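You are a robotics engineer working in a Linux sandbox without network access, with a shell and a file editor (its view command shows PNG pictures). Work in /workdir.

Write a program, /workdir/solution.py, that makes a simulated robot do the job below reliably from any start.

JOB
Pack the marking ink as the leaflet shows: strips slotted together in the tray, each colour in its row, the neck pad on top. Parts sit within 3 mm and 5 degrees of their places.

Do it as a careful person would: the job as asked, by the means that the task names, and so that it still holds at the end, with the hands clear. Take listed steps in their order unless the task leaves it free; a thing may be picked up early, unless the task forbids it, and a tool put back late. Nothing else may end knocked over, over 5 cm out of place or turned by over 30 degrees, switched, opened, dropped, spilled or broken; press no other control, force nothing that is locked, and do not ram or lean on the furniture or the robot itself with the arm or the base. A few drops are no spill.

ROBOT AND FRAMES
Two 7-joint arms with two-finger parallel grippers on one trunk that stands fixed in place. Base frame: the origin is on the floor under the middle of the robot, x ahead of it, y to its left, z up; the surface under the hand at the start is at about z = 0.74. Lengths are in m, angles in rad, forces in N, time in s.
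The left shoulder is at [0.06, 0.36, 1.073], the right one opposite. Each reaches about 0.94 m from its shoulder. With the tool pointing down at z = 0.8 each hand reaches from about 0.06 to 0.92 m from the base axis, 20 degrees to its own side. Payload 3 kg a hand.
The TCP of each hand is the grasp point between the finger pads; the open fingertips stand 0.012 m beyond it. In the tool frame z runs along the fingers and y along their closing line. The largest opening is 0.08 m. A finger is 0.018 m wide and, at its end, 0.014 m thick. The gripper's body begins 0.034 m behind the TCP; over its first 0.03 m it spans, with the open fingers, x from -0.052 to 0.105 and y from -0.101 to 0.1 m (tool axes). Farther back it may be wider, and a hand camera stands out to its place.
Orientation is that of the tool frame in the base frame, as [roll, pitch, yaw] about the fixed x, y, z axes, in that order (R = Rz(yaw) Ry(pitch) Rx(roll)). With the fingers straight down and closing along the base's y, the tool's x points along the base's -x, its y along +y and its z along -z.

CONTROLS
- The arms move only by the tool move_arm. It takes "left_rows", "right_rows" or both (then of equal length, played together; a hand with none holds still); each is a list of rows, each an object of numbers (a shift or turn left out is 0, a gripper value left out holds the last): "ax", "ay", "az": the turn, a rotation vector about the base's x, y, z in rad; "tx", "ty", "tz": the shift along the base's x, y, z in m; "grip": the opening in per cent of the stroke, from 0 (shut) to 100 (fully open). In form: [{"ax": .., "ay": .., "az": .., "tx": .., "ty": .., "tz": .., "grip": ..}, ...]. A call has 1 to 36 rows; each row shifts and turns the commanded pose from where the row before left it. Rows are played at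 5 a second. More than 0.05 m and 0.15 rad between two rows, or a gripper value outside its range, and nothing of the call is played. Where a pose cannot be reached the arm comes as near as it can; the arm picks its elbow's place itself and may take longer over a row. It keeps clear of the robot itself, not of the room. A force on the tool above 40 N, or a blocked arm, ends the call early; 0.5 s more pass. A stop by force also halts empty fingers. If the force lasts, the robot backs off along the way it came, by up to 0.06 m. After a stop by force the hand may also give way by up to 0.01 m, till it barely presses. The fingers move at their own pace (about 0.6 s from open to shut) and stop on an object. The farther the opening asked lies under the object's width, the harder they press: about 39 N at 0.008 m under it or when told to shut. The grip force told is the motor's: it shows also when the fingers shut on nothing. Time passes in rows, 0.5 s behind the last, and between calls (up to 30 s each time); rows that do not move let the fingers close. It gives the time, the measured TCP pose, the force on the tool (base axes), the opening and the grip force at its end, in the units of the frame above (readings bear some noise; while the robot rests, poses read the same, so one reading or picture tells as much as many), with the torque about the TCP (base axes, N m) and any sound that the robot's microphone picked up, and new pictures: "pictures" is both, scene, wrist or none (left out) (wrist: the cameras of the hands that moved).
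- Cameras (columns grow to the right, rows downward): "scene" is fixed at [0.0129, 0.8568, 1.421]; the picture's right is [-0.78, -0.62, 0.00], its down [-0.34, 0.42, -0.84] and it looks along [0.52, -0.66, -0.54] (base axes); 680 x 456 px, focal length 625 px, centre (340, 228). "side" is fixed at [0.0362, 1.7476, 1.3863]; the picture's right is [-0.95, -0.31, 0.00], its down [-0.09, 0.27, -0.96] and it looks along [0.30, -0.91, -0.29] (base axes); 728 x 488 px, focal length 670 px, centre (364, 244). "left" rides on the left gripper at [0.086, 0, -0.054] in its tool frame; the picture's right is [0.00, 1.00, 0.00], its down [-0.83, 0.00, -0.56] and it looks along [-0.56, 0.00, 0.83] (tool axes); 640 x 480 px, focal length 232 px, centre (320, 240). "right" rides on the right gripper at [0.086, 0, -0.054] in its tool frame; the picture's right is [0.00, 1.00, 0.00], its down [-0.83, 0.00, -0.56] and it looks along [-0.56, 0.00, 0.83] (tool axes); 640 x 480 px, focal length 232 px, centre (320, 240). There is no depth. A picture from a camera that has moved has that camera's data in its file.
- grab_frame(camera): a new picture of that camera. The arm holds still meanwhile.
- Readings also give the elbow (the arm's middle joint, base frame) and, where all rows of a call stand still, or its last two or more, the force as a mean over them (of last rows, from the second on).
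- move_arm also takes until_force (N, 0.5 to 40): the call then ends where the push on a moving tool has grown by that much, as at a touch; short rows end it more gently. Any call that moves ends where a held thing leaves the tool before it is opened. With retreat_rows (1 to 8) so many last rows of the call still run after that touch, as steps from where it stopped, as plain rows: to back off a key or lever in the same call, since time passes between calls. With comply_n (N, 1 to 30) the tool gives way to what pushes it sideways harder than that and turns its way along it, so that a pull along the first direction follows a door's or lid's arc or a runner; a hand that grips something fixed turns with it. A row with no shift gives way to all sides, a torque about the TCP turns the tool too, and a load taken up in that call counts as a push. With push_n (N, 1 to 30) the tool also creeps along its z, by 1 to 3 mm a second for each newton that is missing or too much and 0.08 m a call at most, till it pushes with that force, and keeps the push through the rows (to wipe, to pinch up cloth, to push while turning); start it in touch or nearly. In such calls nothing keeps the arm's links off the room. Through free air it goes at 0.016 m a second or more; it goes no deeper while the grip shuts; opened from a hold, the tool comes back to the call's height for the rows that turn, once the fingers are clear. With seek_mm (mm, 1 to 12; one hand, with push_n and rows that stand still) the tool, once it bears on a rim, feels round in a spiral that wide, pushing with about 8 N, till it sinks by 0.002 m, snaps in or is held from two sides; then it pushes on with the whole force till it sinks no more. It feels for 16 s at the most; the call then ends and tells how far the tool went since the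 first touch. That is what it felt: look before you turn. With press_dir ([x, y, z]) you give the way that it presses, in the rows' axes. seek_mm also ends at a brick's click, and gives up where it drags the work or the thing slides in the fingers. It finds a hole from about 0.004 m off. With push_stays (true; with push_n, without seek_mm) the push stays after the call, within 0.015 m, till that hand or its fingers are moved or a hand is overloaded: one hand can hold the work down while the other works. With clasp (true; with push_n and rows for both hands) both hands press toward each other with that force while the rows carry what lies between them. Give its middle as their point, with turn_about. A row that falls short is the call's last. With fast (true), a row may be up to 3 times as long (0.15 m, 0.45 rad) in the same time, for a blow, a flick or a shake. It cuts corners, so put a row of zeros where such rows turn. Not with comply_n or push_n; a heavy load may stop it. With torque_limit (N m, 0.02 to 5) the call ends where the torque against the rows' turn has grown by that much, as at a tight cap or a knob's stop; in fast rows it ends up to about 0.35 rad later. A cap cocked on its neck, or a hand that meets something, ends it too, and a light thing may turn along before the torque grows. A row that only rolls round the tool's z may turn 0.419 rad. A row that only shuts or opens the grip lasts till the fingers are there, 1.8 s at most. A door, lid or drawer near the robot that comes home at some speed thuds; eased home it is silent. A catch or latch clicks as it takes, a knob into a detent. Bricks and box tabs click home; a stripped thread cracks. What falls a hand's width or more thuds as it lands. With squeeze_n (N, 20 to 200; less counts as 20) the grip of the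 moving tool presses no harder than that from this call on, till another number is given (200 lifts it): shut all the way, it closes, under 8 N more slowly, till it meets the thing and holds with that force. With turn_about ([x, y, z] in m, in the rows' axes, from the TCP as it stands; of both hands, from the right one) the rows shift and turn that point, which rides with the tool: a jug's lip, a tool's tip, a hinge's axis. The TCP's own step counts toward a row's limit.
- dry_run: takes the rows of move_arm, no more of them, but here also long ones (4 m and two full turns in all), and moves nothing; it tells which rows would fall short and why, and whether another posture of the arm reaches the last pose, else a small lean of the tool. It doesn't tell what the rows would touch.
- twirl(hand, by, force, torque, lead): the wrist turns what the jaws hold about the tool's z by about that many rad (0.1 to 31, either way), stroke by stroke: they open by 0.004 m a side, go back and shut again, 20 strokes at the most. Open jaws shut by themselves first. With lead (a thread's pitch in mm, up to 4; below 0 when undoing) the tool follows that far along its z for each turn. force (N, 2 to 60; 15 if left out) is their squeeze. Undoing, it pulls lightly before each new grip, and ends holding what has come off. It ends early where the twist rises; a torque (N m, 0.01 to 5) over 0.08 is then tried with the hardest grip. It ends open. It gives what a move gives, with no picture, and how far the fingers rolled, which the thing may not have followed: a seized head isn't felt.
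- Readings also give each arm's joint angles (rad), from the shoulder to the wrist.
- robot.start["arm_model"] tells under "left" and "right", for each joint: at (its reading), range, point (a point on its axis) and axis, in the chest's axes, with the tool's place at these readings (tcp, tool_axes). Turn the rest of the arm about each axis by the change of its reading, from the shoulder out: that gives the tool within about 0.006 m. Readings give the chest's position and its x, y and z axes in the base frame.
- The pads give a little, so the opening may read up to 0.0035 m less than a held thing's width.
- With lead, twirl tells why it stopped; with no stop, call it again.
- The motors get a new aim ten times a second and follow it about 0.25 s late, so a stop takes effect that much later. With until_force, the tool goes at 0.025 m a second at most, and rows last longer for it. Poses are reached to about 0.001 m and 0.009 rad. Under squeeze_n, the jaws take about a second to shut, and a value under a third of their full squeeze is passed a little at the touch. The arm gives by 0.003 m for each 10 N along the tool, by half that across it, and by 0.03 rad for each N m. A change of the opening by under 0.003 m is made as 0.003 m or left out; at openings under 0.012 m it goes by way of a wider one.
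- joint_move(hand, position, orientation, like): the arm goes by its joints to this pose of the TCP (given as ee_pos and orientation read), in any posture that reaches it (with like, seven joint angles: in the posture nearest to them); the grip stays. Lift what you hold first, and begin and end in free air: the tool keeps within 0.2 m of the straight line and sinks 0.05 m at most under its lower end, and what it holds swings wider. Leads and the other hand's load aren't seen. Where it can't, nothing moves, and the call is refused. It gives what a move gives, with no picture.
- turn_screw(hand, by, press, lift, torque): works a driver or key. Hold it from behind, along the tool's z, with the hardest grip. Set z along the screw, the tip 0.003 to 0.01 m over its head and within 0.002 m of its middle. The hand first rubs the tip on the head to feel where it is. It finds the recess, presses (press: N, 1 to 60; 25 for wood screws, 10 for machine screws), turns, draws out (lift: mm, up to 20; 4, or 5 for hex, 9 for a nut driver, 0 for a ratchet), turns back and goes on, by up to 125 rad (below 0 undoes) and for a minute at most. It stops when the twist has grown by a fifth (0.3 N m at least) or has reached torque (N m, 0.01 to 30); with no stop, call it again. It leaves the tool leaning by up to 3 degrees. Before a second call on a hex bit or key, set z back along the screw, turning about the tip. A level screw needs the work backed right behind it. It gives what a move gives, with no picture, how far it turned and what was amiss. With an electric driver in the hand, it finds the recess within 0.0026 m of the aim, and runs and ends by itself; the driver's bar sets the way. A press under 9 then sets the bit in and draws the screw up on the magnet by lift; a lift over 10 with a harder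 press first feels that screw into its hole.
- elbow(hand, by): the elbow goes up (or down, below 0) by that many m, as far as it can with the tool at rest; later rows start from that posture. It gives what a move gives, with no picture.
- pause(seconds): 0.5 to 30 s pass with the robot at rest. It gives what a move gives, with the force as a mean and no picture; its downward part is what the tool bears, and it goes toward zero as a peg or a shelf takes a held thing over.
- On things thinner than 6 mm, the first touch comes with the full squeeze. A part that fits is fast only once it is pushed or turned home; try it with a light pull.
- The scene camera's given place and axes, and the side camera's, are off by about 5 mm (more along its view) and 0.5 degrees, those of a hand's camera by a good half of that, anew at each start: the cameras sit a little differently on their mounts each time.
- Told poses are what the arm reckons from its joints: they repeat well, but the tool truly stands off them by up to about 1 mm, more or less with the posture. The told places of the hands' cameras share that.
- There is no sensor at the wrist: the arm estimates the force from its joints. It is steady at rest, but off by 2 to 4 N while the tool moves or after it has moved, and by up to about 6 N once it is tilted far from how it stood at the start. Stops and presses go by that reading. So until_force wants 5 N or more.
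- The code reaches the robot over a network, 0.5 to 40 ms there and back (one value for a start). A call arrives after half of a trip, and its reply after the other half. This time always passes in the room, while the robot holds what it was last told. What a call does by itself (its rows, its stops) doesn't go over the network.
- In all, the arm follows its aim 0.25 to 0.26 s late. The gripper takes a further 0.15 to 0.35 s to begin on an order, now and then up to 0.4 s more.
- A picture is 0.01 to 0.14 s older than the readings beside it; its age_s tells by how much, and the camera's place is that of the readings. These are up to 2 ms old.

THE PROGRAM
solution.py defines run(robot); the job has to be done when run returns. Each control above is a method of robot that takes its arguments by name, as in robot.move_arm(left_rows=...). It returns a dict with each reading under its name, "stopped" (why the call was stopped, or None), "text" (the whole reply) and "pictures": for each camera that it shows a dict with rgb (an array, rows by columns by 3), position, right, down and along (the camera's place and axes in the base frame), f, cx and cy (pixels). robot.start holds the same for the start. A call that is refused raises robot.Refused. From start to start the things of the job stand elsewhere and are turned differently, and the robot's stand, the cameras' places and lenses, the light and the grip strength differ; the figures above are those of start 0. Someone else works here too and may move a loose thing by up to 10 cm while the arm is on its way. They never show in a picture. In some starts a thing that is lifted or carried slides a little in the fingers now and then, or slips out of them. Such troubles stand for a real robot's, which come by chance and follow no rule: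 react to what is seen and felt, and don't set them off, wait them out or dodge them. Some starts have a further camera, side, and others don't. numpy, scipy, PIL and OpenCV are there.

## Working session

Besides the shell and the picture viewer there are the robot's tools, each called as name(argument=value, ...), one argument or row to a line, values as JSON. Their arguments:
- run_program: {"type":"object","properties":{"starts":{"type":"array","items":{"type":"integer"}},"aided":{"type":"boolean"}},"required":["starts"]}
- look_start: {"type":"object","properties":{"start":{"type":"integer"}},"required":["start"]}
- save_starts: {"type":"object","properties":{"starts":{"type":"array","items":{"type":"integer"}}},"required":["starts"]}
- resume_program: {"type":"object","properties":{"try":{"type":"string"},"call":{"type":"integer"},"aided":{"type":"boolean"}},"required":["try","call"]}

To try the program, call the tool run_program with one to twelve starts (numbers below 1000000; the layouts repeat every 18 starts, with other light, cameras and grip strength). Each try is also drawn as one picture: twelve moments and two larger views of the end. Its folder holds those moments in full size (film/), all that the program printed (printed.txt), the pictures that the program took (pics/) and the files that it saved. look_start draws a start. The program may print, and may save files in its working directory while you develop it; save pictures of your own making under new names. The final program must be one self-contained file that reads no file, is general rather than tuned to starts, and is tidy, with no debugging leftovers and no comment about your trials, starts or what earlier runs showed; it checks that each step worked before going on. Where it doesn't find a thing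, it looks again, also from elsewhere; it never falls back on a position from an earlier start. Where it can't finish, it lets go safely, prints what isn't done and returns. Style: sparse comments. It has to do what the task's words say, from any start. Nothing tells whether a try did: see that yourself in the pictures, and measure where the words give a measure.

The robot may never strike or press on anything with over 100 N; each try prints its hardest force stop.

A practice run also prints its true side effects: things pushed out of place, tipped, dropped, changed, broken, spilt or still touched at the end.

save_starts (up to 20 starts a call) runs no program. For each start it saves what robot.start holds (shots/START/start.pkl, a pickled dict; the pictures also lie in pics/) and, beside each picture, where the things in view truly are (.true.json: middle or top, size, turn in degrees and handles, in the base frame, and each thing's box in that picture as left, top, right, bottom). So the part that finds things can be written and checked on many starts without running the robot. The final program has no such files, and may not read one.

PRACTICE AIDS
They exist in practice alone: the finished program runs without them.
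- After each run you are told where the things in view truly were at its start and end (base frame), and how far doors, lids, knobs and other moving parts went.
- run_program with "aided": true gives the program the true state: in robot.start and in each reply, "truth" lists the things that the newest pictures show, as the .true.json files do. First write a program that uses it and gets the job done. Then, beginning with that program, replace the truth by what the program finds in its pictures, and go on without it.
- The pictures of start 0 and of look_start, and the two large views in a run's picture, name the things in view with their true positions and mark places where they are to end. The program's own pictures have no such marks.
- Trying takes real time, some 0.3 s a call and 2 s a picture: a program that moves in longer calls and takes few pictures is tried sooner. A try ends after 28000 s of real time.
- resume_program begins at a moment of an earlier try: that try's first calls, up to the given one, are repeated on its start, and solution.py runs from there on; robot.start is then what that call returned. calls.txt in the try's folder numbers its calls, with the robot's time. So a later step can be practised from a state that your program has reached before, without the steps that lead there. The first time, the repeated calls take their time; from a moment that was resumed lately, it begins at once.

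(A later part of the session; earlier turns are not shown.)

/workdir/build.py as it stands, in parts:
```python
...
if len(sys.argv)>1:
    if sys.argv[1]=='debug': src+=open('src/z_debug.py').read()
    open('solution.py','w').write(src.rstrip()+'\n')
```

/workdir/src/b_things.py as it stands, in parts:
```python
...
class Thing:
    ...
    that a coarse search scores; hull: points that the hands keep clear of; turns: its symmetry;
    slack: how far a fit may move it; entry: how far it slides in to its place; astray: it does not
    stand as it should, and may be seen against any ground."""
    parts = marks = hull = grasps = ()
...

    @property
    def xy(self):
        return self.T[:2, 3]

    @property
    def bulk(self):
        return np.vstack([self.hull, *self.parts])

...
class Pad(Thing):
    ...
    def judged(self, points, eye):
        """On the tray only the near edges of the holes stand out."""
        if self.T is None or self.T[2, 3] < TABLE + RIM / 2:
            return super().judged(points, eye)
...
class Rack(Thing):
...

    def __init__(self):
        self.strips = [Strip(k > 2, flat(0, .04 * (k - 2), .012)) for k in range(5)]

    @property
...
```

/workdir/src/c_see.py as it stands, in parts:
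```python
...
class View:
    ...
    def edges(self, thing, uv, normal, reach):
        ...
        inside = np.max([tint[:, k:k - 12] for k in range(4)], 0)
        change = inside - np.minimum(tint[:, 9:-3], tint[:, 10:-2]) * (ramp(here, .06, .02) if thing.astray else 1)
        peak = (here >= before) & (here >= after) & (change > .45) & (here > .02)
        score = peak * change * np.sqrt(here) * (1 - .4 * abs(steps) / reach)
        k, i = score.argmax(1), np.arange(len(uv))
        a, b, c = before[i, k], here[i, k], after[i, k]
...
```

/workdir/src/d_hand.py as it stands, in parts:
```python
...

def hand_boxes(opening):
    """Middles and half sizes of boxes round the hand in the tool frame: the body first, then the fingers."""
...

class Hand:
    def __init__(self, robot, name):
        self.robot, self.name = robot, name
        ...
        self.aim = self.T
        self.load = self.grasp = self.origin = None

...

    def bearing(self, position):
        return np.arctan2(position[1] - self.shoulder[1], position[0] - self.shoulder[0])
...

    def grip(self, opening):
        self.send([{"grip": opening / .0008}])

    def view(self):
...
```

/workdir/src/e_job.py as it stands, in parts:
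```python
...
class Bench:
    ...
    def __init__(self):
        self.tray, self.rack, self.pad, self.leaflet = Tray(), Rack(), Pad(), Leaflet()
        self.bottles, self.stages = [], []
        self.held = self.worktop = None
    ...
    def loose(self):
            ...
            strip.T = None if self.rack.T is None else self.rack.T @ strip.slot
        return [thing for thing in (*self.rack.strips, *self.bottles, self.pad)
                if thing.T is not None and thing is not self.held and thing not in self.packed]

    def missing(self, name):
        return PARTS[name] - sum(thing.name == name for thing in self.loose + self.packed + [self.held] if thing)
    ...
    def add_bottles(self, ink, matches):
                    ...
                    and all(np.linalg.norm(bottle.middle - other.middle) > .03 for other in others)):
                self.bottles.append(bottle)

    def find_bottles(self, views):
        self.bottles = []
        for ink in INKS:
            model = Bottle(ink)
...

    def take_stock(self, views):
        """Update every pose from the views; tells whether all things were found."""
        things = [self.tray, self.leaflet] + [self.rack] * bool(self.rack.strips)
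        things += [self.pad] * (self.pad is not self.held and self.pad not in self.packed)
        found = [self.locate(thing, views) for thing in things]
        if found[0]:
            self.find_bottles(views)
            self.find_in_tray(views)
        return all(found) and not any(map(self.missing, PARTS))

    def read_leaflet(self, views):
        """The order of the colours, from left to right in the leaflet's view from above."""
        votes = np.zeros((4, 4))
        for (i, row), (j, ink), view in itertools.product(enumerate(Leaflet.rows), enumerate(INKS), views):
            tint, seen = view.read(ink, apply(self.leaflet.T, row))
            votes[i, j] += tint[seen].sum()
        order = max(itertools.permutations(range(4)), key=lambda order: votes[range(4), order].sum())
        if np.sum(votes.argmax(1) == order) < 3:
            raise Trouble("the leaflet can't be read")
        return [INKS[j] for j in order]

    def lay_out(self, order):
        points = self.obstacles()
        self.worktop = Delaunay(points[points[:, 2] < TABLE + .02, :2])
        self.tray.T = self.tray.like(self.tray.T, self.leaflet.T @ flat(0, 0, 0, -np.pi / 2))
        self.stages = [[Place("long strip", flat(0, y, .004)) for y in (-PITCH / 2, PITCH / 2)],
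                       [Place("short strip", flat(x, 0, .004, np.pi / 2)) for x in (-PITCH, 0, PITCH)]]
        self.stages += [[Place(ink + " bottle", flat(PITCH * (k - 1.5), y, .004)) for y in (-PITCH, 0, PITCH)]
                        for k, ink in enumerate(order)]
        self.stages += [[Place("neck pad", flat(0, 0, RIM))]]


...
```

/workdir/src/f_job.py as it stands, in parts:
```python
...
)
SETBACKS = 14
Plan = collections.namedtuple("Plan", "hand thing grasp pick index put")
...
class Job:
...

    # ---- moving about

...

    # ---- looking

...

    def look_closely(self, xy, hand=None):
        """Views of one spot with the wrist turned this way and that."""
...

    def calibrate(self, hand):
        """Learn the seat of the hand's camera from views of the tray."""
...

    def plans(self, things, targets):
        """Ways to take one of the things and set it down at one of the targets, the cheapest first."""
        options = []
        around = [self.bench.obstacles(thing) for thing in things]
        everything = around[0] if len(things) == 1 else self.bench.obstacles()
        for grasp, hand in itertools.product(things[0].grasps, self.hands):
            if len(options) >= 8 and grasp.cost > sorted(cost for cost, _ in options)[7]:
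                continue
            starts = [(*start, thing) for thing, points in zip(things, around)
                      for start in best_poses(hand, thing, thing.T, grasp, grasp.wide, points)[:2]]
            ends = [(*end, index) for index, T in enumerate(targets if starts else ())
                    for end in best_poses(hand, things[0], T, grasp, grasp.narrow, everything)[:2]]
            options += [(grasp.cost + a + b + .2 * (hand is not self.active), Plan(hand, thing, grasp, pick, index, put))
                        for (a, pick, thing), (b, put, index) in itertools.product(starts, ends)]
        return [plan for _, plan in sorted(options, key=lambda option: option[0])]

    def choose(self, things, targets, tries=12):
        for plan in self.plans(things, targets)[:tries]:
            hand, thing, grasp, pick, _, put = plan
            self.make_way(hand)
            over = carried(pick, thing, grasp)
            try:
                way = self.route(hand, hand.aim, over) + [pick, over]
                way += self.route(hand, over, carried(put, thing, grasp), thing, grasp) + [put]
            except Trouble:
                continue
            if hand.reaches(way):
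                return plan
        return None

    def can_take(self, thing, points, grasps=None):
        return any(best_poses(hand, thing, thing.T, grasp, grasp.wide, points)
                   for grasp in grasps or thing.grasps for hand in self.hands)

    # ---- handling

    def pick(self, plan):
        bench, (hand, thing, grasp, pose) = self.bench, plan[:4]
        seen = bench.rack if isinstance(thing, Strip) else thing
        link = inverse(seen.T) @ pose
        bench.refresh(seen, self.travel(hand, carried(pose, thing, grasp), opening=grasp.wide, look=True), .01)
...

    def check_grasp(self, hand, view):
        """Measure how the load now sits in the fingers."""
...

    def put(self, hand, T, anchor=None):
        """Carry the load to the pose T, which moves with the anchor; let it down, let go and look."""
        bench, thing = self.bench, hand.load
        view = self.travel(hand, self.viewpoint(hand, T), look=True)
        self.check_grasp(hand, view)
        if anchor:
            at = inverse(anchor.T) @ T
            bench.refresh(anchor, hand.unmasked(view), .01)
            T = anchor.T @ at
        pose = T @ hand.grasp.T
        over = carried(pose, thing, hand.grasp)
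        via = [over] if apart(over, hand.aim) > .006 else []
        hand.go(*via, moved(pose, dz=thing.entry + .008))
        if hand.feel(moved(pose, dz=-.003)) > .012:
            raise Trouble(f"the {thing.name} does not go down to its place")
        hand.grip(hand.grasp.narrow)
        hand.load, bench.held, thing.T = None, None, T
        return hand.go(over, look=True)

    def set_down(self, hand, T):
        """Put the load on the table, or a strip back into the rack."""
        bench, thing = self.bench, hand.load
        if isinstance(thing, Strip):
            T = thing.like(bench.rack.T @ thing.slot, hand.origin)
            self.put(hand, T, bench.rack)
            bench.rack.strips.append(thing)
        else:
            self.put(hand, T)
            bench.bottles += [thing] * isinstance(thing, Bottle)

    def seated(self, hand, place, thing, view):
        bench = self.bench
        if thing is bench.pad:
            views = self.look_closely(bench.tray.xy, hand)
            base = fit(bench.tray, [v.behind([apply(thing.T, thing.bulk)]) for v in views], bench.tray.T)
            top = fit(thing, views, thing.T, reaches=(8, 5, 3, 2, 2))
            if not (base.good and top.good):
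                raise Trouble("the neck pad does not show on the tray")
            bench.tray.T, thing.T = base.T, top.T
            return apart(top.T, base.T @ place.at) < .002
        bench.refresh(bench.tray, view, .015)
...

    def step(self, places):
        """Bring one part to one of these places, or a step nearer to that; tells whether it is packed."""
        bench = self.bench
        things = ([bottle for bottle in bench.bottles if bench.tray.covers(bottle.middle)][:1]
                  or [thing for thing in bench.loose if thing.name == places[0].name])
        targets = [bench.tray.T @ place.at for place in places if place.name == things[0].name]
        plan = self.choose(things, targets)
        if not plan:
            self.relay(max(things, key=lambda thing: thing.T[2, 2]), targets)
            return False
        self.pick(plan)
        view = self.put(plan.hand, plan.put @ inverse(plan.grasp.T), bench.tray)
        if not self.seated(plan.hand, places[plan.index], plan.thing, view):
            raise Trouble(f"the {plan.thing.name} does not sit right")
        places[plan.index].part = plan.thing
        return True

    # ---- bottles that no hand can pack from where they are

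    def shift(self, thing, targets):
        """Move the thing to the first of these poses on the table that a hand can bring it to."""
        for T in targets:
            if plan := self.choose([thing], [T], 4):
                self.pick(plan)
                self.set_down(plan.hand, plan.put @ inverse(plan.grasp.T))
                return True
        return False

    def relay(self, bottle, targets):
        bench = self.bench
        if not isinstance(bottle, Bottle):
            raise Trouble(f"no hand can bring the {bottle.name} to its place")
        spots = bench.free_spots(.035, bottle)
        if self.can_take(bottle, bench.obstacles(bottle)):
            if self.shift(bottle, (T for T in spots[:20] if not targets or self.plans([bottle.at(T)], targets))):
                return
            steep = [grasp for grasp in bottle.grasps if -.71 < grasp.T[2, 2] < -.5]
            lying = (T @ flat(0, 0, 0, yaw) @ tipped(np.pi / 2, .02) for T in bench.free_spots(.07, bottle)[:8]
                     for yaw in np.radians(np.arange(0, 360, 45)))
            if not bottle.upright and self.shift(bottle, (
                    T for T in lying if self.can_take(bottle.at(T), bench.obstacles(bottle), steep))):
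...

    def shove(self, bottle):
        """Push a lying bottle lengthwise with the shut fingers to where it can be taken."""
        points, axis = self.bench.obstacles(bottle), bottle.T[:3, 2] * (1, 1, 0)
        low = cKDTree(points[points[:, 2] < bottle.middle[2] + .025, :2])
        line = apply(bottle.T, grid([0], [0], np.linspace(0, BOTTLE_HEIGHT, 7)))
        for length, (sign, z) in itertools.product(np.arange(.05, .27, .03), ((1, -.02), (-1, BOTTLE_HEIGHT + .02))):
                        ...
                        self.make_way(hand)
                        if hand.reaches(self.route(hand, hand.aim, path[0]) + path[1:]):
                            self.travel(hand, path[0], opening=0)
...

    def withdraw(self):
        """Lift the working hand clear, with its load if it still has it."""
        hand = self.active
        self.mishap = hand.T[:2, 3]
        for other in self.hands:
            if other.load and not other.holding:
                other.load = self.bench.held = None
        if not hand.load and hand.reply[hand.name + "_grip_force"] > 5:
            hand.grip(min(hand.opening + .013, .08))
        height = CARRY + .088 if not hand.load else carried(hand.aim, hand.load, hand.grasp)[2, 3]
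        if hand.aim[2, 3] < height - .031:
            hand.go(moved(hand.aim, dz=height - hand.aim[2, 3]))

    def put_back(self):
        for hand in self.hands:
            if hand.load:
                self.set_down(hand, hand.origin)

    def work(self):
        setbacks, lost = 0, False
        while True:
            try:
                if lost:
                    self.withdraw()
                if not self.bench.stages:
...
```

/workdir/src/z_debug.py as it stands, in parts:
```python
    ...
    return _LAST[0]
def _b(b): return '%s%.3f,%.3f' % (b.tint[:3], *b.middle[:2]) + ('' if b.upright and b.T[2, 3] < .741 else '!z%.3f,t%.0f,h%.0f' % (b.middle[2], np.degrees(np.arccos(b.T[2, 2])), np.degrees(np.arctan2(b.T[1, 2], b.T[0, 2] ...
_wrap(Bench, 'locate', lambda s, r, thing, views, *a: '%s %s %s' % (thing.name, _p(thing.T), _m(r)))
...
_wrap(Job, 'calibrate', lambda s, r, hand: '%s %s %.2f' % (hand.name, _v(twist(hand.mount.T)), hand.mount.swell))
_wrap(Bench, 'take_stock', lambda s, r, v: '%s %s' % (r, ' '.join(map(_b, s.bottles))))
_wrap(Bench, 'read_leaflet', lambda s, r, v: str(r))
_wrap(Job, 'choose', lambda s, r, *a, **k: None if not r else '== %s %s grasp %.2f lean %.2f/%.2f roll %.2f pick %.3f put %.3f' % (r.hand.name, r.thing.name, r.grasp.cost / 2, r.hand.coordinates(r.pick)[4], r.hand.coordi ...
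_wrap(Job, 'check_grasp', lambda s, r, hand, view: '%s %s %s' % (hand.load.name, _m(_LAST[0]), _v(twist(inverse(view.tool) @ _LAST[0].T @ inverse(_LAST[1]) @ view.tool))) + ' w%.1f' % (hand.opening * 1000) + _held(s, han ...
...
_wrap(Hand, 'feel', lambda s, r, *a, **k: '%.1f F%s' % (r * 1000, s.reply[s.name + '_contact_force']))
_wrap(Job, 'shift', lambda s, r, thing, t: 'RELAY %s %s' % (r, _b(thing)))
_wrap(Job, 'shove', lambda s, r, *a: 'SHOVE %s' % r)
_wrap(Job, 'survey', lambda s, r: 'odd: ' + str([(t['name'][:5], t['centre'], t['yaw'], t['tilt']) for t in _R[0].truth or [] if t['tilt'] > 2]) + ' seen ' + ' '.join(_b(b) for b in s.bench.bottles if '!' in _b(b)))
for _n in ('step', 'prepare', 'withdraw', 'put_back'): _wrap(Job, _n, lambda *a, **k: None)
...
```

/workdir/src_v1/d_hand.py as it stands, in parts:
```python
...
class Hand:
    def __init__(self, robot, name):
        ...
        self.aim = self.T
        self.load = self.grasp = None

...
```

```bash
cd /workdir && cp -r src src_v2 && python - <<'E'
def sub(p,*pairs):
    s=open(p).read()
    for a,b in pairs:
        assert a in s,(p,a[:60])
        s=s.replace(a,b,1)
    open(p,'w').write(s)
def cut(p,a,b,new):
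    s=open(p).read(); i=s.index(a); j=s.index(b,i) if b else len(s)
    open(p,'w').write(s[:i]+new+s[j:])

sub('src/b_things.py',
('''    astray: it does not
''','') if 0 else ('''; astray: it does not
    stand as it should, and may be seen against any ground."""''','''; astray: it does not
    stand as it should."""'''),
('''    @property
    def bulk(self):
''','''    @property
    def middle(self):
        return apply(self.T, (self.hull.min(0) + self.hull.max(0)) / 2)

    @property
    def bulk(self):
'''),
('''        if self.T is None or self.T[2, 3] < TABLE + RIM / 2:''','''        if self.astray or self.T is None or self.T[2, 3] < TABLE + RIM / 2:'''),
('''    @property
    def middle(self):
        return apply(self.T, (0, 0, BOTTLE_HEIGHT / 2))

''','''    @property
    def astray(self):
        return not self.upright or self.T is not None and self.T[2, 3] > TABLE + .002

'''),
('''    def __init__(self):
        self.strips = [Strip(k > 2, flat(0, .04 * (k - 2), .012)) for k in range(5)]
''','''    slots = [flat(0, .04 * k, .012) for k in range(-2, 3)]

    def __init__(self):
        self.strips = [Strip(k > 2, slot) for k, slot in enumerate(self.slots)]

    @property
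    def vacant(self):
        return [self.T @ slot for slot in self.slots if all(apart(slot, strip.slot) > .01 for strip in self.strips)]
'''))
sub('src/c_see.py',
('''        change = inside - np.minimum(tint[:, 9:-3], tint[:, 10:-2]) * (ramp(here, .06, .02) if thing.astray else 1)
''','''        change = inside - np.minimum(tint[:, 9:-3], tint[:, 10:-2])
        if thing.astray and thing.tint == "card":
            change = np.maximum(change, inside * ramp(here, .02, .06))
'''))
sub('src/d_hand.py',
('''class Hand:
''','''def hand_points(opening):
    middle, half = hand_boxes(opening)
    return np.vstack([m + grid(*(np.linspace(-a, a, int(a / .012) + 2) for a in h)) for m, h in zip(middle, half)])


def room_for(first, second):
    """Whether two hands can hold one thing by these grasps."""
    return all(clearance(moved(a.T, dz=2), a.wide, apply(moved(b.T, dz=2), hand_points(b.wide))) > .012
               for a, b in ((first, second), (second, first)))


class Hand:
'''),
('''    def bearing(self, position):''','''    @property
    def bulk(self):
        load = [apply(inverse(self.grasp.T), self.load.bulk)] if self.load else []
        return apply(self.aim, np.vstack([hand_points(self.opening)] + load))

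    def bearing(self, position):'''),
('''    def grip(self, opening):
        self.send([{"grip": opening / .0008}])
''','''    def grip(self, opening, **options):
        self.send([{"grip": opening / .0008}], **options)

    def seize(self, thing, grasp, pose):
        """Close the fingers, which stand at about this pose of the grasp; a card's edges get the least squeeze."""
        self.grip(0, squeeze_n=20 if grasp.deeper else 200)
        off = twist(inverse(pose) @ self.T) * (1, 0, 1, 0, 1, 0)
        self.load, self.grasp = thing, grasp._replace(T=grasp.T @ frame(off[:3], off[3:]))
        if not self.holding:
            self.load = None
            raise Trouble(f"the fingers did not close on the {thing.name}")
'''),
('''        self.load = self.grasp = self.origin = None''','''        self.load = self.grasp = None'''),
('''def hand_boxes(opening):''','''def backed(T, distance):
    return T @ frame((0, 0, -distance))


def hand_boxes(opening):'''))

p='src/e_job.py'
sub(p,
('self.bottles, self.stages = [], []','self.scattered, self.stages = [], []'),
('(*self.rack.strips, *self.bottles, self.pad)','(*self.rack.strips, *self.scattered, self.pad)'),
('''    def missing(self, name):''','''    @property
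    def strays(self):
        return [thing for thing in self.loose if thing.astray]

    def missing(self, name):'''),
('''                self.bottles.append(bottle)

    def find_bottles(self, views):
        self.bottles = []
''','''                self.scattered.append(bottle)

    def find_bottles(self, views):
'''),
('''                        self.bottles.append(bottle)
''','''                        self.scattered.append(bottle)

    def find_card(self, thing, views):
        """Find a strip or the pad in whatever pose it has fallen; its slots or holes must show too."""
        thing.astray, tried, best = True, [], .0
        cuts = copy.copy(thing)
        cuts.parts, thing.T = [], None
        known = [other.middle for other in self.things(thing) if isinstance(other, type(thing))]
        for T in (T for view in views for T in card_poses(thing, view)):
            if all(abs(apply(T, thing.face) - face).max() > .008 for face in tried):
                tried += [apply(V, thing.face) for V in thing.variants(T)]
                match = fit(thing, views, T, (.02,) * 3 + (.2,) * 3, frame(thing.at(T).middle), (12, 8, 5, 3, 2, 2))
                detail = fit(cuts, views, match.T, (.0001,) * 6, reaches=(2,))
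                merit = match.merit * detail.share * (match.share > .5 and detail.good and detail.share > .5)
                if (merit > best and (isinstance(thing, Strip) or match.T[2, 2] > .2)
                        and all(np.linalg.norm(thing.at(match.T).middle - middle) > .006 for middle in known)):
                    best, thing.T = merit, match.T
        return thing.T is not None
'''))
cut(p,'    def take_stock','    def read_leaflet','''    def take_stock(self, views):
        """Update every pose from the views; tells whether all things were found."""
        self.scattered = []
        if not self.locate(self.tray, views):
            return False
        found = [self.locate(self.leaflet, views), self.locate(self.rack, views) or not self.rack.strips]
        if self.pad is not self.held and self.pad not in self.packed:
            self.pad.T, self.pad.astray = None if self.pad.astray else self.pad.T, False
            match = self.locate(self.pad, views)
            if not match or match.share < .5:
                self.find_card(self.pad, views)
        self.find_in_tray(views)
        self.find_bottles(views)
        for strip in (Strip(True), Strip(False)):
            if all(found) and self.missing(strip.name) and self.find_card(strip, views):
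                self.scattered.append(strip)
        return all(found) and not any(map(self.missing, PARTS))

    def remove(self, thing):
        self.rack.strips = [strip for strip in self.rack.strips if strip is not thing]
        self.scattered = [other for other in self.scattered if other is not thing]

    def rest(self, thing):
        """Note that the thing has been put down on the table or into the rack."""
        if isinstance(thing, Strip):
            thing.slot = min(Rack.slots, key=lambda slot: apart(self.rack.T @ slot, thing.T))
            self.rack.strips.append(thing)
        elif isinstance(thing, Bottle):
            self.scattered.append(thing)

''')

p='src/f_job.py'
sub(p,('SETBACKS = 14','MEETING = (.46, 0, 1.02)\nSETBACKS = 14'))
cut(p,'    # ---- moving about','    # ---- looking','''    def other(self, hand):
        return self.hands[hand is self.hands[0]]

    # ---- moving about

    def route(self, hand, start, goal, thing=None, grasp=None):
        """Goals that lead from start to goal within reach and clear of all things, or None."""
        points = np.vstack([self.bench.obstacles(thing), self.other(hand).bulk])
        tree = cKDTree(points) if thing else None

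        def passable(T):
            if thing and tree.query(apply(T @ inverse(grasp.T), thing.bulk))[0].min() < .01:
                return False
            return .17 < hand.stretch(T) < .714 and clearance(T, .04, points) > .006

        middle = (hand.coordinates(start) + hand.coordinates(goal)) / 2
        inward = -np.array([np.cos(hand.bearing(middle)), np.sin(hand.bearing(middle))])
        detours = [[]] + [[tool(middle[:3] + (*inward * pull, rise), *middle[3:])] for pull, rise in (
            (.07, 0), (0, .05), (.15, .03), (-.1, 0), (.08, .09), (.25, .08), (.1, .15))]
        for via in detours:
            goals = via + [goal]
            path = [T for A, B in zip([start] + via, goals) for T in hand.between(A, B, .025, .15)]
            if all(map(passable, path[1:-1])):
                return goals
        return None

    def can_go(self, hand, goal, *further):
        way = self.route(hand, hand.aim, goal, hand.load, hand.grasp)
        return bool(way) and hand.reaches(way + list(further))

    def move(self, hand, goal, **options):
        self.active, way = hand, self.route(hand, hand.aim, goal, hand.load, hand.grasp)
        if not way:
            raise Trouble("there is no clear way")
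        return hand.go(*way, **options)

    def park(self, hand):
        if apart(hand.aim, hand.rest) > .01:
            self.move(hand, hand.rest)

    def make_way(self, hand):
        self.park(self.other(hand))
        self.active = hand

    def travel(self, hand, goal, **options):
        self.make_way(hand)
        return self.move(hand, goal, **options)

''')
cut(p,'    def look_closely','    def calibrate','''    def nearest(self, xy):
        return min(self.hands, key=lambda hand: np.linalg.norm(hand.shoulder[:2] - xy))

    def look_closely(self, xy, hand):
        """Views of one spot with the wrist turned this way and that."""
        bearing, points, views = hand.bearing(xy), self.bench.obstacles(), []
        inward = -np.array([np.cos(bearing), np.sin(bearing)])
        for turn, height, lean in ((1.4, .26, 0), (.7, .2, 0), (0, .21, -.25), (-.7, .2, 0), (-1.6, .26, 0)):
            poses = (tool((*(xy + inward * pull), TABLE + height + .04 * bool(hand.load)), bearing + hand.side * turn, lean)
                     for pull in np.r_[.02:.5:.01, 0:-.2:-.01])
            T = next((T for T in poses if .25 < hand.stretch(T) < .69 and clearance(T, .08, points) > .029), None)
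            if T is not None:
                views.append(self.look_from(hand, T))
        return views

    def look_about(self, xy):
        """Views of one spot from above and aslant from all sides."""
        hand, points = self.nearest(xy), self.bench.obstacles()
        views = self.look_closely(xy, hand)
        for x, y, z in lathe([(.18, TABLE + .21)], 6):
            poses = [tool((xy[0] + x, xy[1] + y, z), np.arctan2(y, x) + turn) for turn in (-1.8, 1.8)]
            T = min(poses, key=hand.strain)
            if hand.strain(T) < 1.2 and clearance(T, .08, points) > .029 and self.can_go(hand, T):
                views.append(self.look_from(hand, T))
        return views

    def survey(self):
        """Find all things anew, looking closer and from elsewhere for as long as something is amiss."""
        bench, views = self.bench, self.look_round()
        if bench.take_stock(views) and not bench.strays:
            return
        spot = bench.strays[0].middle[:2] if bench.strays else self.mishap
        views += self.look_about(spot)
        if not bench.take_stock(views):
            views += self.look_round() + self.look_about(bench.tray.xy)
            if not bench.take_stock(views):
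                raise Trouble("not all parts can be found")
        for stray in bench.strays:
            if np.linalg.norm(stray.middle[:2] - spot) > .12 and not bench.take_stock(
                    views + self.look_about(stray.middle[:2])):
                raise Trouble("not all parts can be found")

''')
cut(p,'    def plans','    def check_grasp','''    def plans(self, things, targets):
        """Ways to take one of the things and set it down at one of the targets (None: only to take it),
        the cheapest first."""
        options = []
        around = [self.bench.obstacles(thing) for thing in things]
        everything = around[0] if len(things) == 1 else self.bench.obstacles()
        for grasp, hand in itertools.product(things[0].grasps, self.hands):
            if len(options) >= 8 and grasp.cost > sorted(cost for cost, _ in options)[7]:
                continue
            starts = [(*start, thing) for thing, points in zip(things, around)
                      for start in best_poses(hand, thing, thing.T, grasp, grasp.wide, points)[:2]]
            ends = [(0, None, None)] if targets is None else [
                (*end, index) for index, T in enumerate(targets if starts else ())
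                for end in best_poses(hand, things[0], T, grasp, grasp.narrow, everything)[:2]]
            options += [(grasp.cost + a + b + .2 * (hand is not self.active), Plan(hand, thing, grasp, pick, index, put))
                        for (a, pick, thing), (b, put, index) in itertools.product(starts, ends)]
        return [plan for _, plan in sorted(options, key=lambda option: option[0])]

    def choose(self, things, targets=None):
        for plan in self.plans(things, targets)[:12]:
            hand, thing, grasp, pick, _, put = plan
            self.make_way(hand)
            over = carried(pick, thing, grasp)
            onward = [] if put is None else self.route(hand, over, carried(put, thing, grasp), thing, grasp)
            if onward is not None and self.can_go(hand, over, pick, over, *onward, *[put][:len(onward)]):
                return plan
        return None

    def can_take(self, thing, points):
        return any(best_poses(hand, thing, thing.T, grasp, grasp.wide, points)
                   for grasp in thing.grasps for hand in self.hands)

    def rests(self, thing, targets=()):
        """Poses at which the thing can be put down, such that a hand can bring it on to the targets."""
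        bench = self.bench
        spots = bench.rack.vacant if isinstance(thing, Strip) else bench.free_spots(.035 if thing.tint in INKS else .13, thing)
        return list(itertools.islice((T for T in spots[:24] if not targets or self.plans([thing.at(T)], targets)), 6))

    def meetings(self, giver, targets):
        """Grasps for the other hand, each with a pose in the air at which to pass it the load. They are those
        that serve for a target, or else those that leave room for the giver to take it back by one that does."""
        thing, taker, points = giver.load, self.other(giver), self.bench.obstacles()
        turns = thing.variants(np.eye(4))[::len(thing.turns) // 8 or 1]

        def grasps(hand=None):
            return [grasp._replace(T=turn @ grasp.T) for grasp in thing.grasps if not grasp.deeper and (
                not hand or any(best_poses(hand, thing, T, grasp, grasp.narrow, points) for T in targets)) for turn in turns]

        options = [grasp for grasp in grasps(taker) if room_for(giver.grasp, grasp)]
        if not options:
            last = grasps(giver)
            options = [grasp for grasp in grasps() if room_for(giver.grasp, grasp)
                       and (not last or any(room_for(grasp, other) for other in last))]
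        found = []
        for grasp in sorted(options, key=lambda grasp: grasp.cost)[:32]:
            A, B = giver.grasp.T, grasp.T
            axes = [5 * (backed(A, .2) - backed(B, .2))[:3, 3], (A + B)[:3, 2]]
            facing = Rotation.align_vectors([(0, giver.side, 0), (0, 0, -1)], axes)[0].as_rotvec()
            poses = [frame(MEETING, turn) @ frame(turn=facing) @ frame(-(A + B)[:3, 3] / 2)
                     for turn in grid((0, -.3, .3), (0, -.3), (0, -.5, .5))]
            costs = [grasp.cost + giver.strain(T @ A) + taker.strain(T @ B) for T in poses]
            found.append((min(costs), grasp, poses[np.argmin(costs)]))
        return [(grasp, T) for cost, grasp, T in sorted(found, key=lambda option: option[0]) if cost < np.inf]

    # ---- handling

    def pick(self, plan):
        bench, (hand, thing, grasp, pose) = self.bench, plan[:4]
        seen = bench.rack if thing in bench.rack.strips else thing
        link = inverse(seen.T) @ pose
        bench.refresh(seen, self.travel(hand, carried(pose, thing, grasp), opening=grasp.wide, look=True), .01)
        pose = seen.T @ link
        hand.go(backed(pose, .03))
        if hand.feel(backed(pose, -grasp.deeper), look=True) > grasp.deeper + .002:
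            raise Trouble(f"something is in the way at the {thing.name}")
        bench.refresh(copy.copy(seen), hand.view(), .006)
        hand.seize(thing, grasp, pose)
        bench.held = thing
        bench.remove(thing)
        hand.go(carried(hand.aim, thing, hand.grasp))

    def hand_over(self, giver, targets):
        thing, taker = giver.load, self.other(giver)
        for grasp, T in self.meetings(giver, targets)[:10]:
            self.make_way(giver)
            if self.can_go(giver, T @ giver.grasp.T):
                views, pose = [self.move(giver, T @ giver.grasp.T, look=True)], T @ grasp.T
                if self.can_go(taker, backed(pose, .06), pose):
                    break
        else:
            raise Trouble(f"the {thing.name} can't be passed to the other hand")
        for side in (-.07, .07):
            lookout = pose @ frame((0, side, -.07))
            if clearance(lookout, .08, giver.bulk) > .012 and self.can_go(taker, lookout):
                views.append(self.move(taker, lookout, opening=.08, look=True))
        opening = grasp.wide + .008
        views.append(self.move(taker, backed(pose, .06), opening=opening, look=True))
        model = copy.copy(thing)
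        if thing.tint == "card":
            model.astray = True
        match = fit(model, views, T, (.005, .002, .005, .1, .15, .05), giver.T, (24, 16, 10, 6, 3, 2, 2))
        if not (giver.holding and match.good):
            raise Trouble(f"the {thing.name} does not show in the fingers")
        pose = match.T @ grasp.T
        taker.go(backed(pose, .03))
        if taker.feel(pose) > .002:
            raise Trouble(f"something is in the way at the {thing.name}")
        taker.seize(thing, grasp, pose)
        self.active, giver.load = giver, None
        giver.grip(min(giver.grasp.wide + .008, .08))
        giver.go(backed(giver.aim, .06))
        self.make_way(taker)

''')
cut(p,'    def put(self','    def seated','''    def put(self, hand, T, anchor=None):
        """Carry the load to the pose T, which moves with the anchor; let it down, let go and look."""
        bench, thing = self.bench, hand.load
        if thing.tint == "card":
            thing.astray = False
        view = self.travel(hand, self.viewpoint(hand, T), look=True)
        self.check_grasp(hand, view)
        if anchor:
            at = inverse(anchor.T) @ T
            bench.refresh(anchor, hand.unmasked(view), .01)
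            T = anchor.T @ at
        pose = T @ hand.grasp.T
        over = carried(pose, thing, hand.grasp)
        via = [over] if apart(over, hand.aim) > .006 else []
        hand.go(*via, moved(pose, dz=thing.entry + .008))
        if hand.feel(moved(pose, dz=-.003)) > .012:
            raise Trouble(f"the {thing.name} does not go down to its place")
        hand.grip(hand.grasp.narrow)
        hand.load, bench.held, thing.T = None, None, T
        return hand.go(over, look=True)

    def bring(self, targets):
        """Pass the load between the hands till one can set it down at a target, the first ones preferred.
        Gives that hand, the target's index and the load's pose there."""
        for _ in range(4):
            hand = next(hand for hand in self.hands if hand.load)
            thing, grasp = hand.load, hand.grasp
            self.make_way(hand)
            for index, T in enumerate(targets):
                for _, pose in best_poses(hand, thing, T, grasp, grasp.narrow, self.bench.obstacles())[:2]:
                    if not grasp.deeper and self.can_go(hand, carried(pose, thing, grasp), pose):
                        return hand, index, pose @ inverse(grasp.T)
            self.hand_over(hand, targets)
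        raise Trouble(f"the {thing.name} can't be set down")

    def set_down(self, hand, T):
        thing = hand.load
        self.put(hand, T, self.bench.rack if isinstance(thing, Strip) else None)
        self.bench.rest(thing)

''')
cut(p,'    def step(self','    def shove','''    def step(self, places):
        """Bring one part to one of these places, or a step nearer to that; tells whether it is packed."""
        bench = self.bench
        first = [thing for thing in bench.strays if thing.tint == "card" or thing.middle[2] > TABLE + .025]
        things = first[:1] or [thing for thing in bench.loose if thing.name == places[0].name]
        targets = [bench.tray.T @ place.at for place in places if place.name == things[0].name]
        if plan := self.choose(things, targets):
            self.pick(plan)
            hand, index, T = plan.hand, plan.index, plan.put @ inverse(plan.grasp.T)
        elif plan := self.choose(things):
            rests = self.rests(plan.thing, targets)
            self.pick(plan)
            hand, index, T = self.bring(targets + rests)
        else:
            self.make_room(things[0])
            return False
        if index >= len(targets):
            self.set_down(hand, T)
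            return False
        view = self.put(hand, T, bench.tray)
        if not self.seated(hand, places[index], plan.thing, view):
            raise Trouble(f"the {plan.thing.name} does not sit right")
        places[index].part = plan.thing
        return True

    # ---- things that no hand can take where they are

    def make_room(self, thing):
        """Move a bottle out of the way, or else push the thing to where it can be taken."""
        bench = self.bench
        near = sorted((other for other in bench.scattered if other is not thing and apart(other.T, thing.T) < .24),
                      key=lambda other: np.linalg.norm(other.middle - thing.middle))
        blockers = (other for k, other in enumerate(near) if self.can_take(thing, bench.obstacles(thing, *near[:k + 1])))
        blocker = next(blockers, None)
        if not blocker and thing.astray and self.shove(thing):
            return self.survey()
        away = [T for T in bench.free_spots(.035) if np.linalg.norm(T[:3, 3] - thing.middle) > .2]
        for other, T in itertools.product(([blocker] if blocker else []) + near[:3], away[:20]):
            if plan := self.choose([other], [T]):
                self.pick(plan)
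                return self.set_down(plan.hand, plan.put @ inverse(plan.grasp.T))
        raise Trouble(f"no hand can take the {thing.name}")

''')
sub(p,
('''                        if hand.reaches(self.route(hand, hand.aim, path[0]) + path[1:]):''','''                        if self.can_go(hand, *path):'''),
('''        """Push a lying bottle lengthwise with the shut fingers to where it can be taken."""
''','''        """Push a lying bottle lengthwise with the shut fingers to where it can be taken."""
        if not isinstance(bottle, Bottle):
            return False
'''),
('''            views = self.look_closely(bench.tray.xy, hand)
            base''','''            views = self.look_closely(bench.tray.xy, hand)
            base'''))
cut(p,'    def withdraw','    def work','''    def withdraw(self):
        """Draw the working hand back and up, with its load if it still has it."""
        bench, hand = self.bench, self.active
        self.mishap = hand.T[:2, 3]
        for each in self.hands:
            each.load = each.load if each.holding else None
        bench.held = self.hands[0].load or self.hands[1].load
        if hand.load:
            rise = carried(hand.aim, hand.load, hand.grasp)[2, 3] - hand.aim[2, 3]
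        else:
            if hand.reply[hand.name + "_grip_force"] > 5:
                hand.grip(min(hand.opening + .013, .08))
            if clearance(hand.aim, hand.opening, np.vstack([bench.obstacles(), self.other(hand).bulk])) < .02:
                hand.go(backed(hand.aim, .03))
            rise = CARRY + .088 - hand.aim[2, 3]
        if rise > .031:
            hand.go(moved(hand.aim, dz=rise))

    def put_back(self):
        if self.bench.held:
            hand, _, T = self.bring(self.rests(self.bench.held))
            self.set_down(hand, T)

''')
sub('src/z_debug.py',
("def _b(b): return '%s%.3f,%.3f' % (b.tint[:3], *b.middle[:2]) + ('' if b.upright and b.T[2, 3] < .741 else","def _b(b): return '%s%.3f,%.3f' % (b.name[:3], *b.middle[:2]) + ('' if not b.astray else"),
("' '.join(map(_b, s.bottles))","' '.join(map(_b, s.strays))"),
("r.hand.coordinates(r.put)[4]","r.hand.coordinates(r.pick if r.put is None else r.put)[4]"),
("r.hand.stretch(r.put)","0 if r.put is None else r.hand.stretch(r.put)"),
("_wrap(Job, 'shift', lambda s, r, thing, t: 'RELAY %s %s' % (r, _b(thing)))","""_wrap(Job, 'set_down', lambda s, r, hand, T: 'RELAY %s' % _p(T))
_wrap(Job, 'make_room', lambda s, r, thing: 'RELAY room for %s' % _b(thing))
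_wrap(Job, 'hand_over', lambda s, r, giver, t: 'HANDOVER from %s %s moved %s cost %.1f' % (giver.name, _m(_LAST[0]), _v(twist(inverse(_LAST[1]) @ _LAST[0].T)), s.other(giver).grasp.cost) + _held(s, s.other(giver)))"""),
("' '.join(_b(b) for b in s.bench.bottles if '!' in _b(b))","' '.join(map(_b, s.bench.strays))"))
s=open('src/z_debug.py').read()
s+='''
# forced drops for stress tests: _DROPS = {kind: chance}
_DROPS, _MAX = {}, 3
_RNG, _COUNT = [None], [0]
_put = Job.put
def _put2(job, hand, T, anchor=None):
    if _RNG[0] is None: _RNG[0] = np.random.default_rng(int(np.asarray(_R[0].start['pictures']['left']['rgb']).sum()))
    rng = _RNG[0]
    if _COUNT[0] < _MAX and rng.random() < _DROPS.get(hand.load.name.split()[1], 0) and not job.bench.strays and hand.aim[2, 3] < .99:
        _COUNT[0] += 1
        poses = [hand.aim]
        for goal in job.route(hand, hand.aim, job.viewpoint(hand, T), hand.load, hand.grasp): poses += hand.between(poses[-1], goal)
        rows = hand.rows(poses)[:33]; j = int(min(len(rows), 12) * rng.random() ** 1.3); rows[j]['grip'] = hand.grasp.width / .0008 + 25
        _say('   sound FORCED DROP', _R[0].n, hand.load.name, j, len(rows))
        hand.send(rows[:j + 3]); hand.aim = hand.T
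        raise Trouble('forced drop')
    return _put(job, hand, T, anchor)
Job.put = _put2
'''
open('src/z_debug.py','w').write(s)
s=open('build.py').read().replace("    open('solution.py'","    if len(sys.argv)>2: src+='\\n'+sys.argv[2]+'\\n'\n    open('solution.py'")
open('build.py','w').write(s)
E
sed -i 's/RELAY|/RELAY|HANDOVER|SHOVE|/' summ.sh
python build.py debug "_DROPS,_MAX={'strip':.6},3" && python -c "import solution" && python - <<'E'
from t34 import *
import time
R=Run('012_start12'); rb=Rob(); rb.start=R.log[0][2]
for T,name,B in pickle.load(open('strays.pkl','rb')):
    job=Job(rb); B=known(R,69) if 0 else B; B.scattered=B.bottles; job.bench=B; B.lay_out(INKS)
    st=Strip(name[0]=='l'); st.T=T; st.astray=True; B.scattered.append(st)
    targets=[B.tray.T@p.at for p in B.places if p.name==name]
    t0=time.time(); P=job.plans([st],targets)
    if P: print('direct',P[0].grasp.cost); continue
    p=job.plans([st],None)[0]; h=p.hand; g=p.grasp; B.remove(st); out=[h.name,'%.1f'%g.cost]; targets+=job.rests(st,targets)
    for k in range(4):
        h.load,h.grasp=st,g
        ok=[i for i,Tt in enumerate(targets) if best_poses(h,st,Tt,g,g.narrow,B.obstacles())]
        if ok and not g.deeper: out.append(f'put {ok[0]}'); break
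        m=job.meetings(h,targets)
        if not m: out.append('none'); break
        o=job.other(h); out.append('-> %s c%.1f n%d %s %s'%(o.name,m[0][0].cost,len(m),np.round(h.coordinates(m[0][1]@g.T)[3:],1),np.round(o.coordinates(m[0][1]@m[0][0].T)[3:],1))); h.load=None; h=o; g=m[0][0]
    print(name[0],*out,'%.0fs'%(time.time()-t0))
E
```

```text
s left 5.8 -> right c3.0 n1 [ 0.6 -0.9 -0.9] [ 3.4 -0.1 -0.7] put 3 0s
l left 5.0 -> right c3.0 n12 [ 0.9 -0.9 -0.1] [-0.5  0.1  0.7] -> left c0.0 n32 [ 1.6  0.6 -0. ] [-1.6  1.   0. ] put 0 1s
s left 5.0 -> right c3.0 n1 [-1.2  1.  -0.2] [-0.1  0.3  0.6] put 3 0s
s left 5.0 none 0s
s left 5.0 -> right c3.0 n12 [-1.6  1.  -0. ] [-0.  -0.   0.6] -> left c0.0 n25 [ 1.6  0.5 -0. ] [-1.6  1.   0. ] put 0 1s
s right 5.0 -> left c3.0 n6 [ 1.6  1.  -0. ] [-0.   0.  -0.5] -> right c0.0 n15 [ 1.1 -0.8  0. ] [1.1 0.7 0. ] put 0 0s
s left 3.0 -> right c2.2 n3 [ 1.1 -1.4 -0. ] [ 1.1  1.4 -0. ] put 0 0s
l left 5.0 -> right c3.0 n12 [ 0.9 -0.9 -0.1] [-0.5  0.1  0.7] -> left c0.0 n32 [ 1.6  0.6 -0. ] [-1.6  1.   0. ] put 0 1s
s left 5.0 -> right c3.0 n8 [-1.6  1.   0. ] [0.  0.  0.6] -> left c0.0 n18 [-1.1 -0.8 -0. ] [-1.1  0.7 -0. ] put 0 0s
direct 1.65
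s left 5.0 -> right c3.0 n12 [-1.6  1.  -0. ] [-0.  -0.   0.6] -> left c0.0 n24 [ 1.6  0.5 -0. ] [-1.6  1.   0. ] put 0 0s
s left 5.0 -> right c3.0 n6 [ 0.9 -1.  -0.1] [-0.6  0.1  0.6] -> left c0.0 n20 [ 1.6  0.5 -0. ] [-1.6  1.   0. ] put 0 0s/workdir/core.py:1184: UserWarning: Optimal rotation is not uniquely or poorly defined for the given sets of vectors.
  facing = Rotation.align_vectors([(0, giver.side, 0), (0, 0, -1)], axes)[0].as_rotvec()
```

```bash
cd /workdir && cat > ed.py <<'E'
def sub(p,*pairs):
    p='src/'+p+'.py'; s=open(p).read()
    for a,b in pairs:
        assert a in s,(p,a[:60])
        s=s.replace(a,b,1)
    open(p,'w').write(s)
def cut(p,a,b,new):
    p='src/'+p+'.py'; s=open(p).read(); i=s.index(a); j=s.index(b,i) if b else len(s)
    open(p,'w').write(s[:i]+new+s[j:])
E
python - <<'E'
from ed import *
sub('f_job',("grid((0, -.3, .3), (0, -.3), (0, -.5, .5))","grid((0, -.3, .3), (0, -.3), (0, -.5, .5, -1, 1))"),
("costs = [grasp.cost + giver.strain(T @ A) + taker.strain(T @ B) for T in poses]","costs = [grasp.cost + giver.strain(T @ A) + taker.strain(T @ B) + 2 * abs(((T @ A) - (T @ B))[0, 2])\n                     for T in poses]"))
sub('d_hand',('''    return all(clearance(moved(a.T, dz=2), a.wide, apply(moved(b.T, dz=2), hand_points(b.wide))) > .012
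               for a, b in ((first, second), (second, first)))''','''    return first.T[:3, 2] @ second.T[:3, 2] > -.6 and all(
        clearance(moved(a.T, dz=2), a.wide, apply(moved(b.T, dz=2), hand_points(b.wide))) > .012
        for a, b in ((first, second), (second, first)))'''))
E
python build.py debug "_DROPS,_MAX={'strip':.6},3"
```

```text
(no output)
```

run_program(
  starts=[34],
  aided=true,
)

```text
start 34: the program ran to its end; ended at 655 s after 285 calls; force stops 0; side effects: none; picture: runs/014_start34/film.png
truly, at the start (base frame, m): bottle tray middle [0.648, -0.021, 0.775], turned -91.0 degrees; long strip middle [0.711, 0.324, 0.785], turned -69.0 degrees; long strip middle [0.749, 0.338, 0.785], turned -69.0 degrees; short strip middle [0.6, 0.28, 0.785], turned -69.0 degrees; short strip middle [0.637, 0.295, 0.785], turned -69.0 degrees; short strip middle [0.674, 0.309, 0.785], turned -69.0 degrees; black marking ink bottle middle [0.873, -0.2, 0.788], turned 76.0 degrees; black marking ink bottle middle [0.554, -0.271, 0.788], turned 98.0 degrees; black marking ink bottle middle [0.756, -0.419, 0.788], turned 171.0 degrees; blue marking ink bottle middle [0.643, -0.345, 0.788], turned -60.0 degrees; blue marking ink bottle middle [0.568, -0.338, 0.788], turned 49.0 degrees; blue marking ink bottle middle [0.505, -0.177, 0.788], turned -135.0 degrees; red marking ink bottle middle [0.801, -0.215, 0.788], turned 172.0 degrees; red marking ink bottle middle [0.733, -0.225, 0.788], turned -145.0 degrees; red marking ink bottle middle [0.465, -0.379, 0.788], turned 38.0 degrees; green marking ink bottle middle [0.438, -0.313, 0.788], turned 89.0 degrees
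truly, at the end (base frame, m): bottle tray middle [0.649, -0.021, 0.775], turned -91.0 degrees; long strip middle [0.626, -0.021, 0.777], turned -91.0 degrees; long strip middle [0.673, -0.021, 0.777], turned -91.0 degrees; short strip middle [0.582, 0.165, 0.757], turned -45.0 degrees; short strip middle [0.638, 0.293, 0.785], turned -69.0 degrees; short strip middle [0.675, 0.307, 0.785], turned -69.0 degrees; black marking ink bottle middle [0.873, -0.2, 0.788], turned 76.0 degrees; black marking ink bottle middle [0.554, -0.271, 0.788], turned 98.0 degrees; black marking ink bottle middle [0.756, -0.419, 0.788], turned 171.0 degrees; blue marking ink bottle middle [0.643, -0.345, 0.788], turned -60.0 degrees; blue marking ink bottle middle [0.568, -0.338, 0.788], turned 49.0 degrees; blue marking ink bottle middle [0.505, -0.177, 0.788], turned -135.0 degrees; red marking ink bottle middle [0.801, -0.215, 0.788], turned 172.0 degrees; red marking ink bottle middle [0.733, -0.225, 0.788], turned -145.0 degrees; red marking ink bottle middle [0.465, -0.379, 0.788], turned 38.0 degrees; green marking ink bottle middle [0.438, -0.313, 0.788], turned 89.0 degrees
Stopped, since no hand can take the short strip. Not packed: 3 x short strip, 3 x black bottle, 3 x blue bottle, 3 x red bottle, 3 x green bottle, 1 x neck pad
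```

```bash
cd /workdir && awk '$1>=19 || !($1+0)' runs/014_start34/dbg.txt | grep -v -E "locate|refresh tray" | cut -c1-185 | head -60
```

```text
19 54s refresh strip rack (0.6747,0.3084,0.7400,-68.7) s0.95 c0.00 h539 d1.0
21 57s feel 0.0 F[-1.4, -0.1, 1.6]
21 57s refresh strip rack (0.6748,0.3089,0.7400,-68.6) s0.59 c0.05 h298 d0.5
24 62s check_grasp long strip s0.95 c0.02 h40 [0.6 0.4 0.0 0.0 0.0 -0.2] w2.7 true [0.4 0.0 -0.1] tilt 0
26 67s feel 3.2 F[-1.4, -1.7, 0.4]
28 70s seated long strip True
29 70s choose == left long strip grasp 0.00 lean -0.00/-0.00 roll 0.00 pick 0.604 put 0.636
30 73s refresh strip rack (0.6741,0.3083,0.7400,-68.8) s0.87 c0.01 h435 d0.6
32 76s feel 0.0 F[0.0, 0.5, -0.2]
32 76s refresh strip rack (0.6747,0.3075,0.7400,-68.8) s0.90 c0.00 h305 d1.0
   sound FORCED DROP 34 long strip 6 9
!! TROUBLE 35 80.6 step forced drop
40 97s take_stock False 
54 126s take_stock True lon0.654,0.034!z0.802,t81,h-151
54 126s survey odd: [('long ', [0.654, 0.034, 0.801], -67.0, 82)] seen lon0.654,0.034!z0.802,t81,h-151
55 126s choose == left long strip grasp 2.50 lean -0.60/-0.60 roll -0.19 pick 0.673 put 0.000
56 133s refresh long strip (0.6829,0.0495,0.7965,112.7) s0.98 c0.00 h178 d0.1
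58 137s feel 0.0 F[0.3, 1.0, 0.2]
58 137s refresh long strip (0.6831,0.0496,0.7965,112.5) s0.78 c0.00 h79 d0.2
70 156s feel 0.0 F[-2.1, 0.7, -1.8]
74 163s hand_over HANDOVER from left s0.94 c0.00 h467 moved [1.5 -0.9 0.5 9.3 -6.6 4.8] cost 3.0 true [-1.0 0.3 0.9] tilt 38
76 167s check_grasp long strip s0.00 c0.00 h0 [0.0 -0.0 0.0 -0.0 0.0 -0.0] w2.5 true [-1.1 0.3 0.5] tilt 0
78 172s feel 15.7 F[-1.2, -0.4, -0.7]
!! TROUBLE 78 171.6 step the long strip does not go down to its place
84 187s take_stock True 
84 187s survey odd: [] seen 
95 205s feel 0.0 F[-1.0, 0.3, 1.3]
99 212s hand_over HANDOVER from right s0.85 c0.05 h348 moved [-1.5 1.4 1.3 -1.1 -2.1 -3.3] cost 3.0 true [0.5 0.2 0.3] tilt 28
101 215s check_grasp long strip s0.00 c0.00 h0 [0.0 0.0 0.0 -0.0 -0.0 -0.0] w2.7 true [0.5 0.8 0.6] tilt 0
101 215s refresh strip rack (0.6741,0.3075,0.7400,-68.9) s0.84 c0.00 h326 d1.6
103 221s feel 2.8 F[0.9, -0.3, 1.5]
105 223s set_down RELAY (0.7115,0.3236,0.7520,-68.8)
106 223s choose == left long strip grasp 0.00 lean -0.00/-0.00 roll 0.00 pick 0.567 put 0.636
107 225s refresh strip rack (0.6751,0.3065,0.7400,-68.9) s0.89 c0.02 h457 d1.4
109 228s feel 0.0 F[-1.6, 0.4, 1.1]
109 228s refresh strip rack (0.6748,0.3053,0.7400,-69.1) s0.75 c0.04 h320 d1.2
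112 233s check_grasp long strip s1.00 c0.00 h36 [-2.2 0.3 0.0 -0.0 -0.0 0.4] w2.7 true [1.2 -0.1 0.3] tilt 0
114 238s feel 0.0 F[0.4, 0.2, 6.3]
116 241s seated long strip True
117 241s choose == left short strip grasp 0.00 lean -0.00/-0.00 roll 0.00 pick 0.462 put 0.593
118 244s refresh strip rack (0.6754,0.3068,0.7400,-69.1) s0.82 c0.00 h374 d0.5
120 247s feel 0.0 F[-0.4, -0.8, 0.8]
120 247s refresh strip rack (0.6763,0.3056,0.7400,-69.1) s0.90 c0.00 h319 d1.5
   sound FORCED DROP 122 short strip 2 11
   sound 123 thud
!! TROUBLE 123 250.9 step forced drop
128 266s take_stock True sho0.583,0.166!z0.758,t59,h-135
146 297s take_stock True sho0.583,0.165!z0.758,t59,h-135
146 297s survey odd: [('short', [0.582, 0.165, 0.757], -45.0, 62)] seen sho0.583,0.165!z0.758,t59,h-135
146 297s shove SHOVE False
!! TROUBLE 146 297.1 make_room no hand can take the short strip
151 318s take_stock True sho0.583,0.165!z0.759,t59,h-135
169 351s take_stock True sho0.583,0.165!z0.758,t59,h-135
169 351s survey odd: [('short', [0.582, 0.165, 0.757], -45.0, 62)] seen sho0.583,0.165!z0.758,t59,h-135
169 351s shove SHOVE False
!! TROUBLE 169 351.4 make_room no hand can take the short strip
174 378s take_stock True sho0.583,0.166!z0.758,t59,h-135
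192 410s take_stock True sho0.583,0.165!z0.758,t59,h-135
192 410s survey odd: [('short', [0.582, 0.165, 0.757], -45.0, 62)] seen sho0.583,0.165!z0.758,t59,h-135
192 410s shove SHOVE False
```

```bash
cd /workdir && python - <<'E'
from rp import *
R=Run('014_start34'); ns=R.pics(128,147); 
mont([cv2.resize(img(R.view(n),n),(480,360)) for n in [ns[3],ns[5],ns[8],63,66,72] if R.log[n][2].get('pictures')],3,'v/a.png'); print(ns,R.pics(58,75))
E
```

```text
[128, 130, 131, 132, 133, 134, 136, 138, 140, 142, 144, 146] [58, 62, 65, 67, 68]
```

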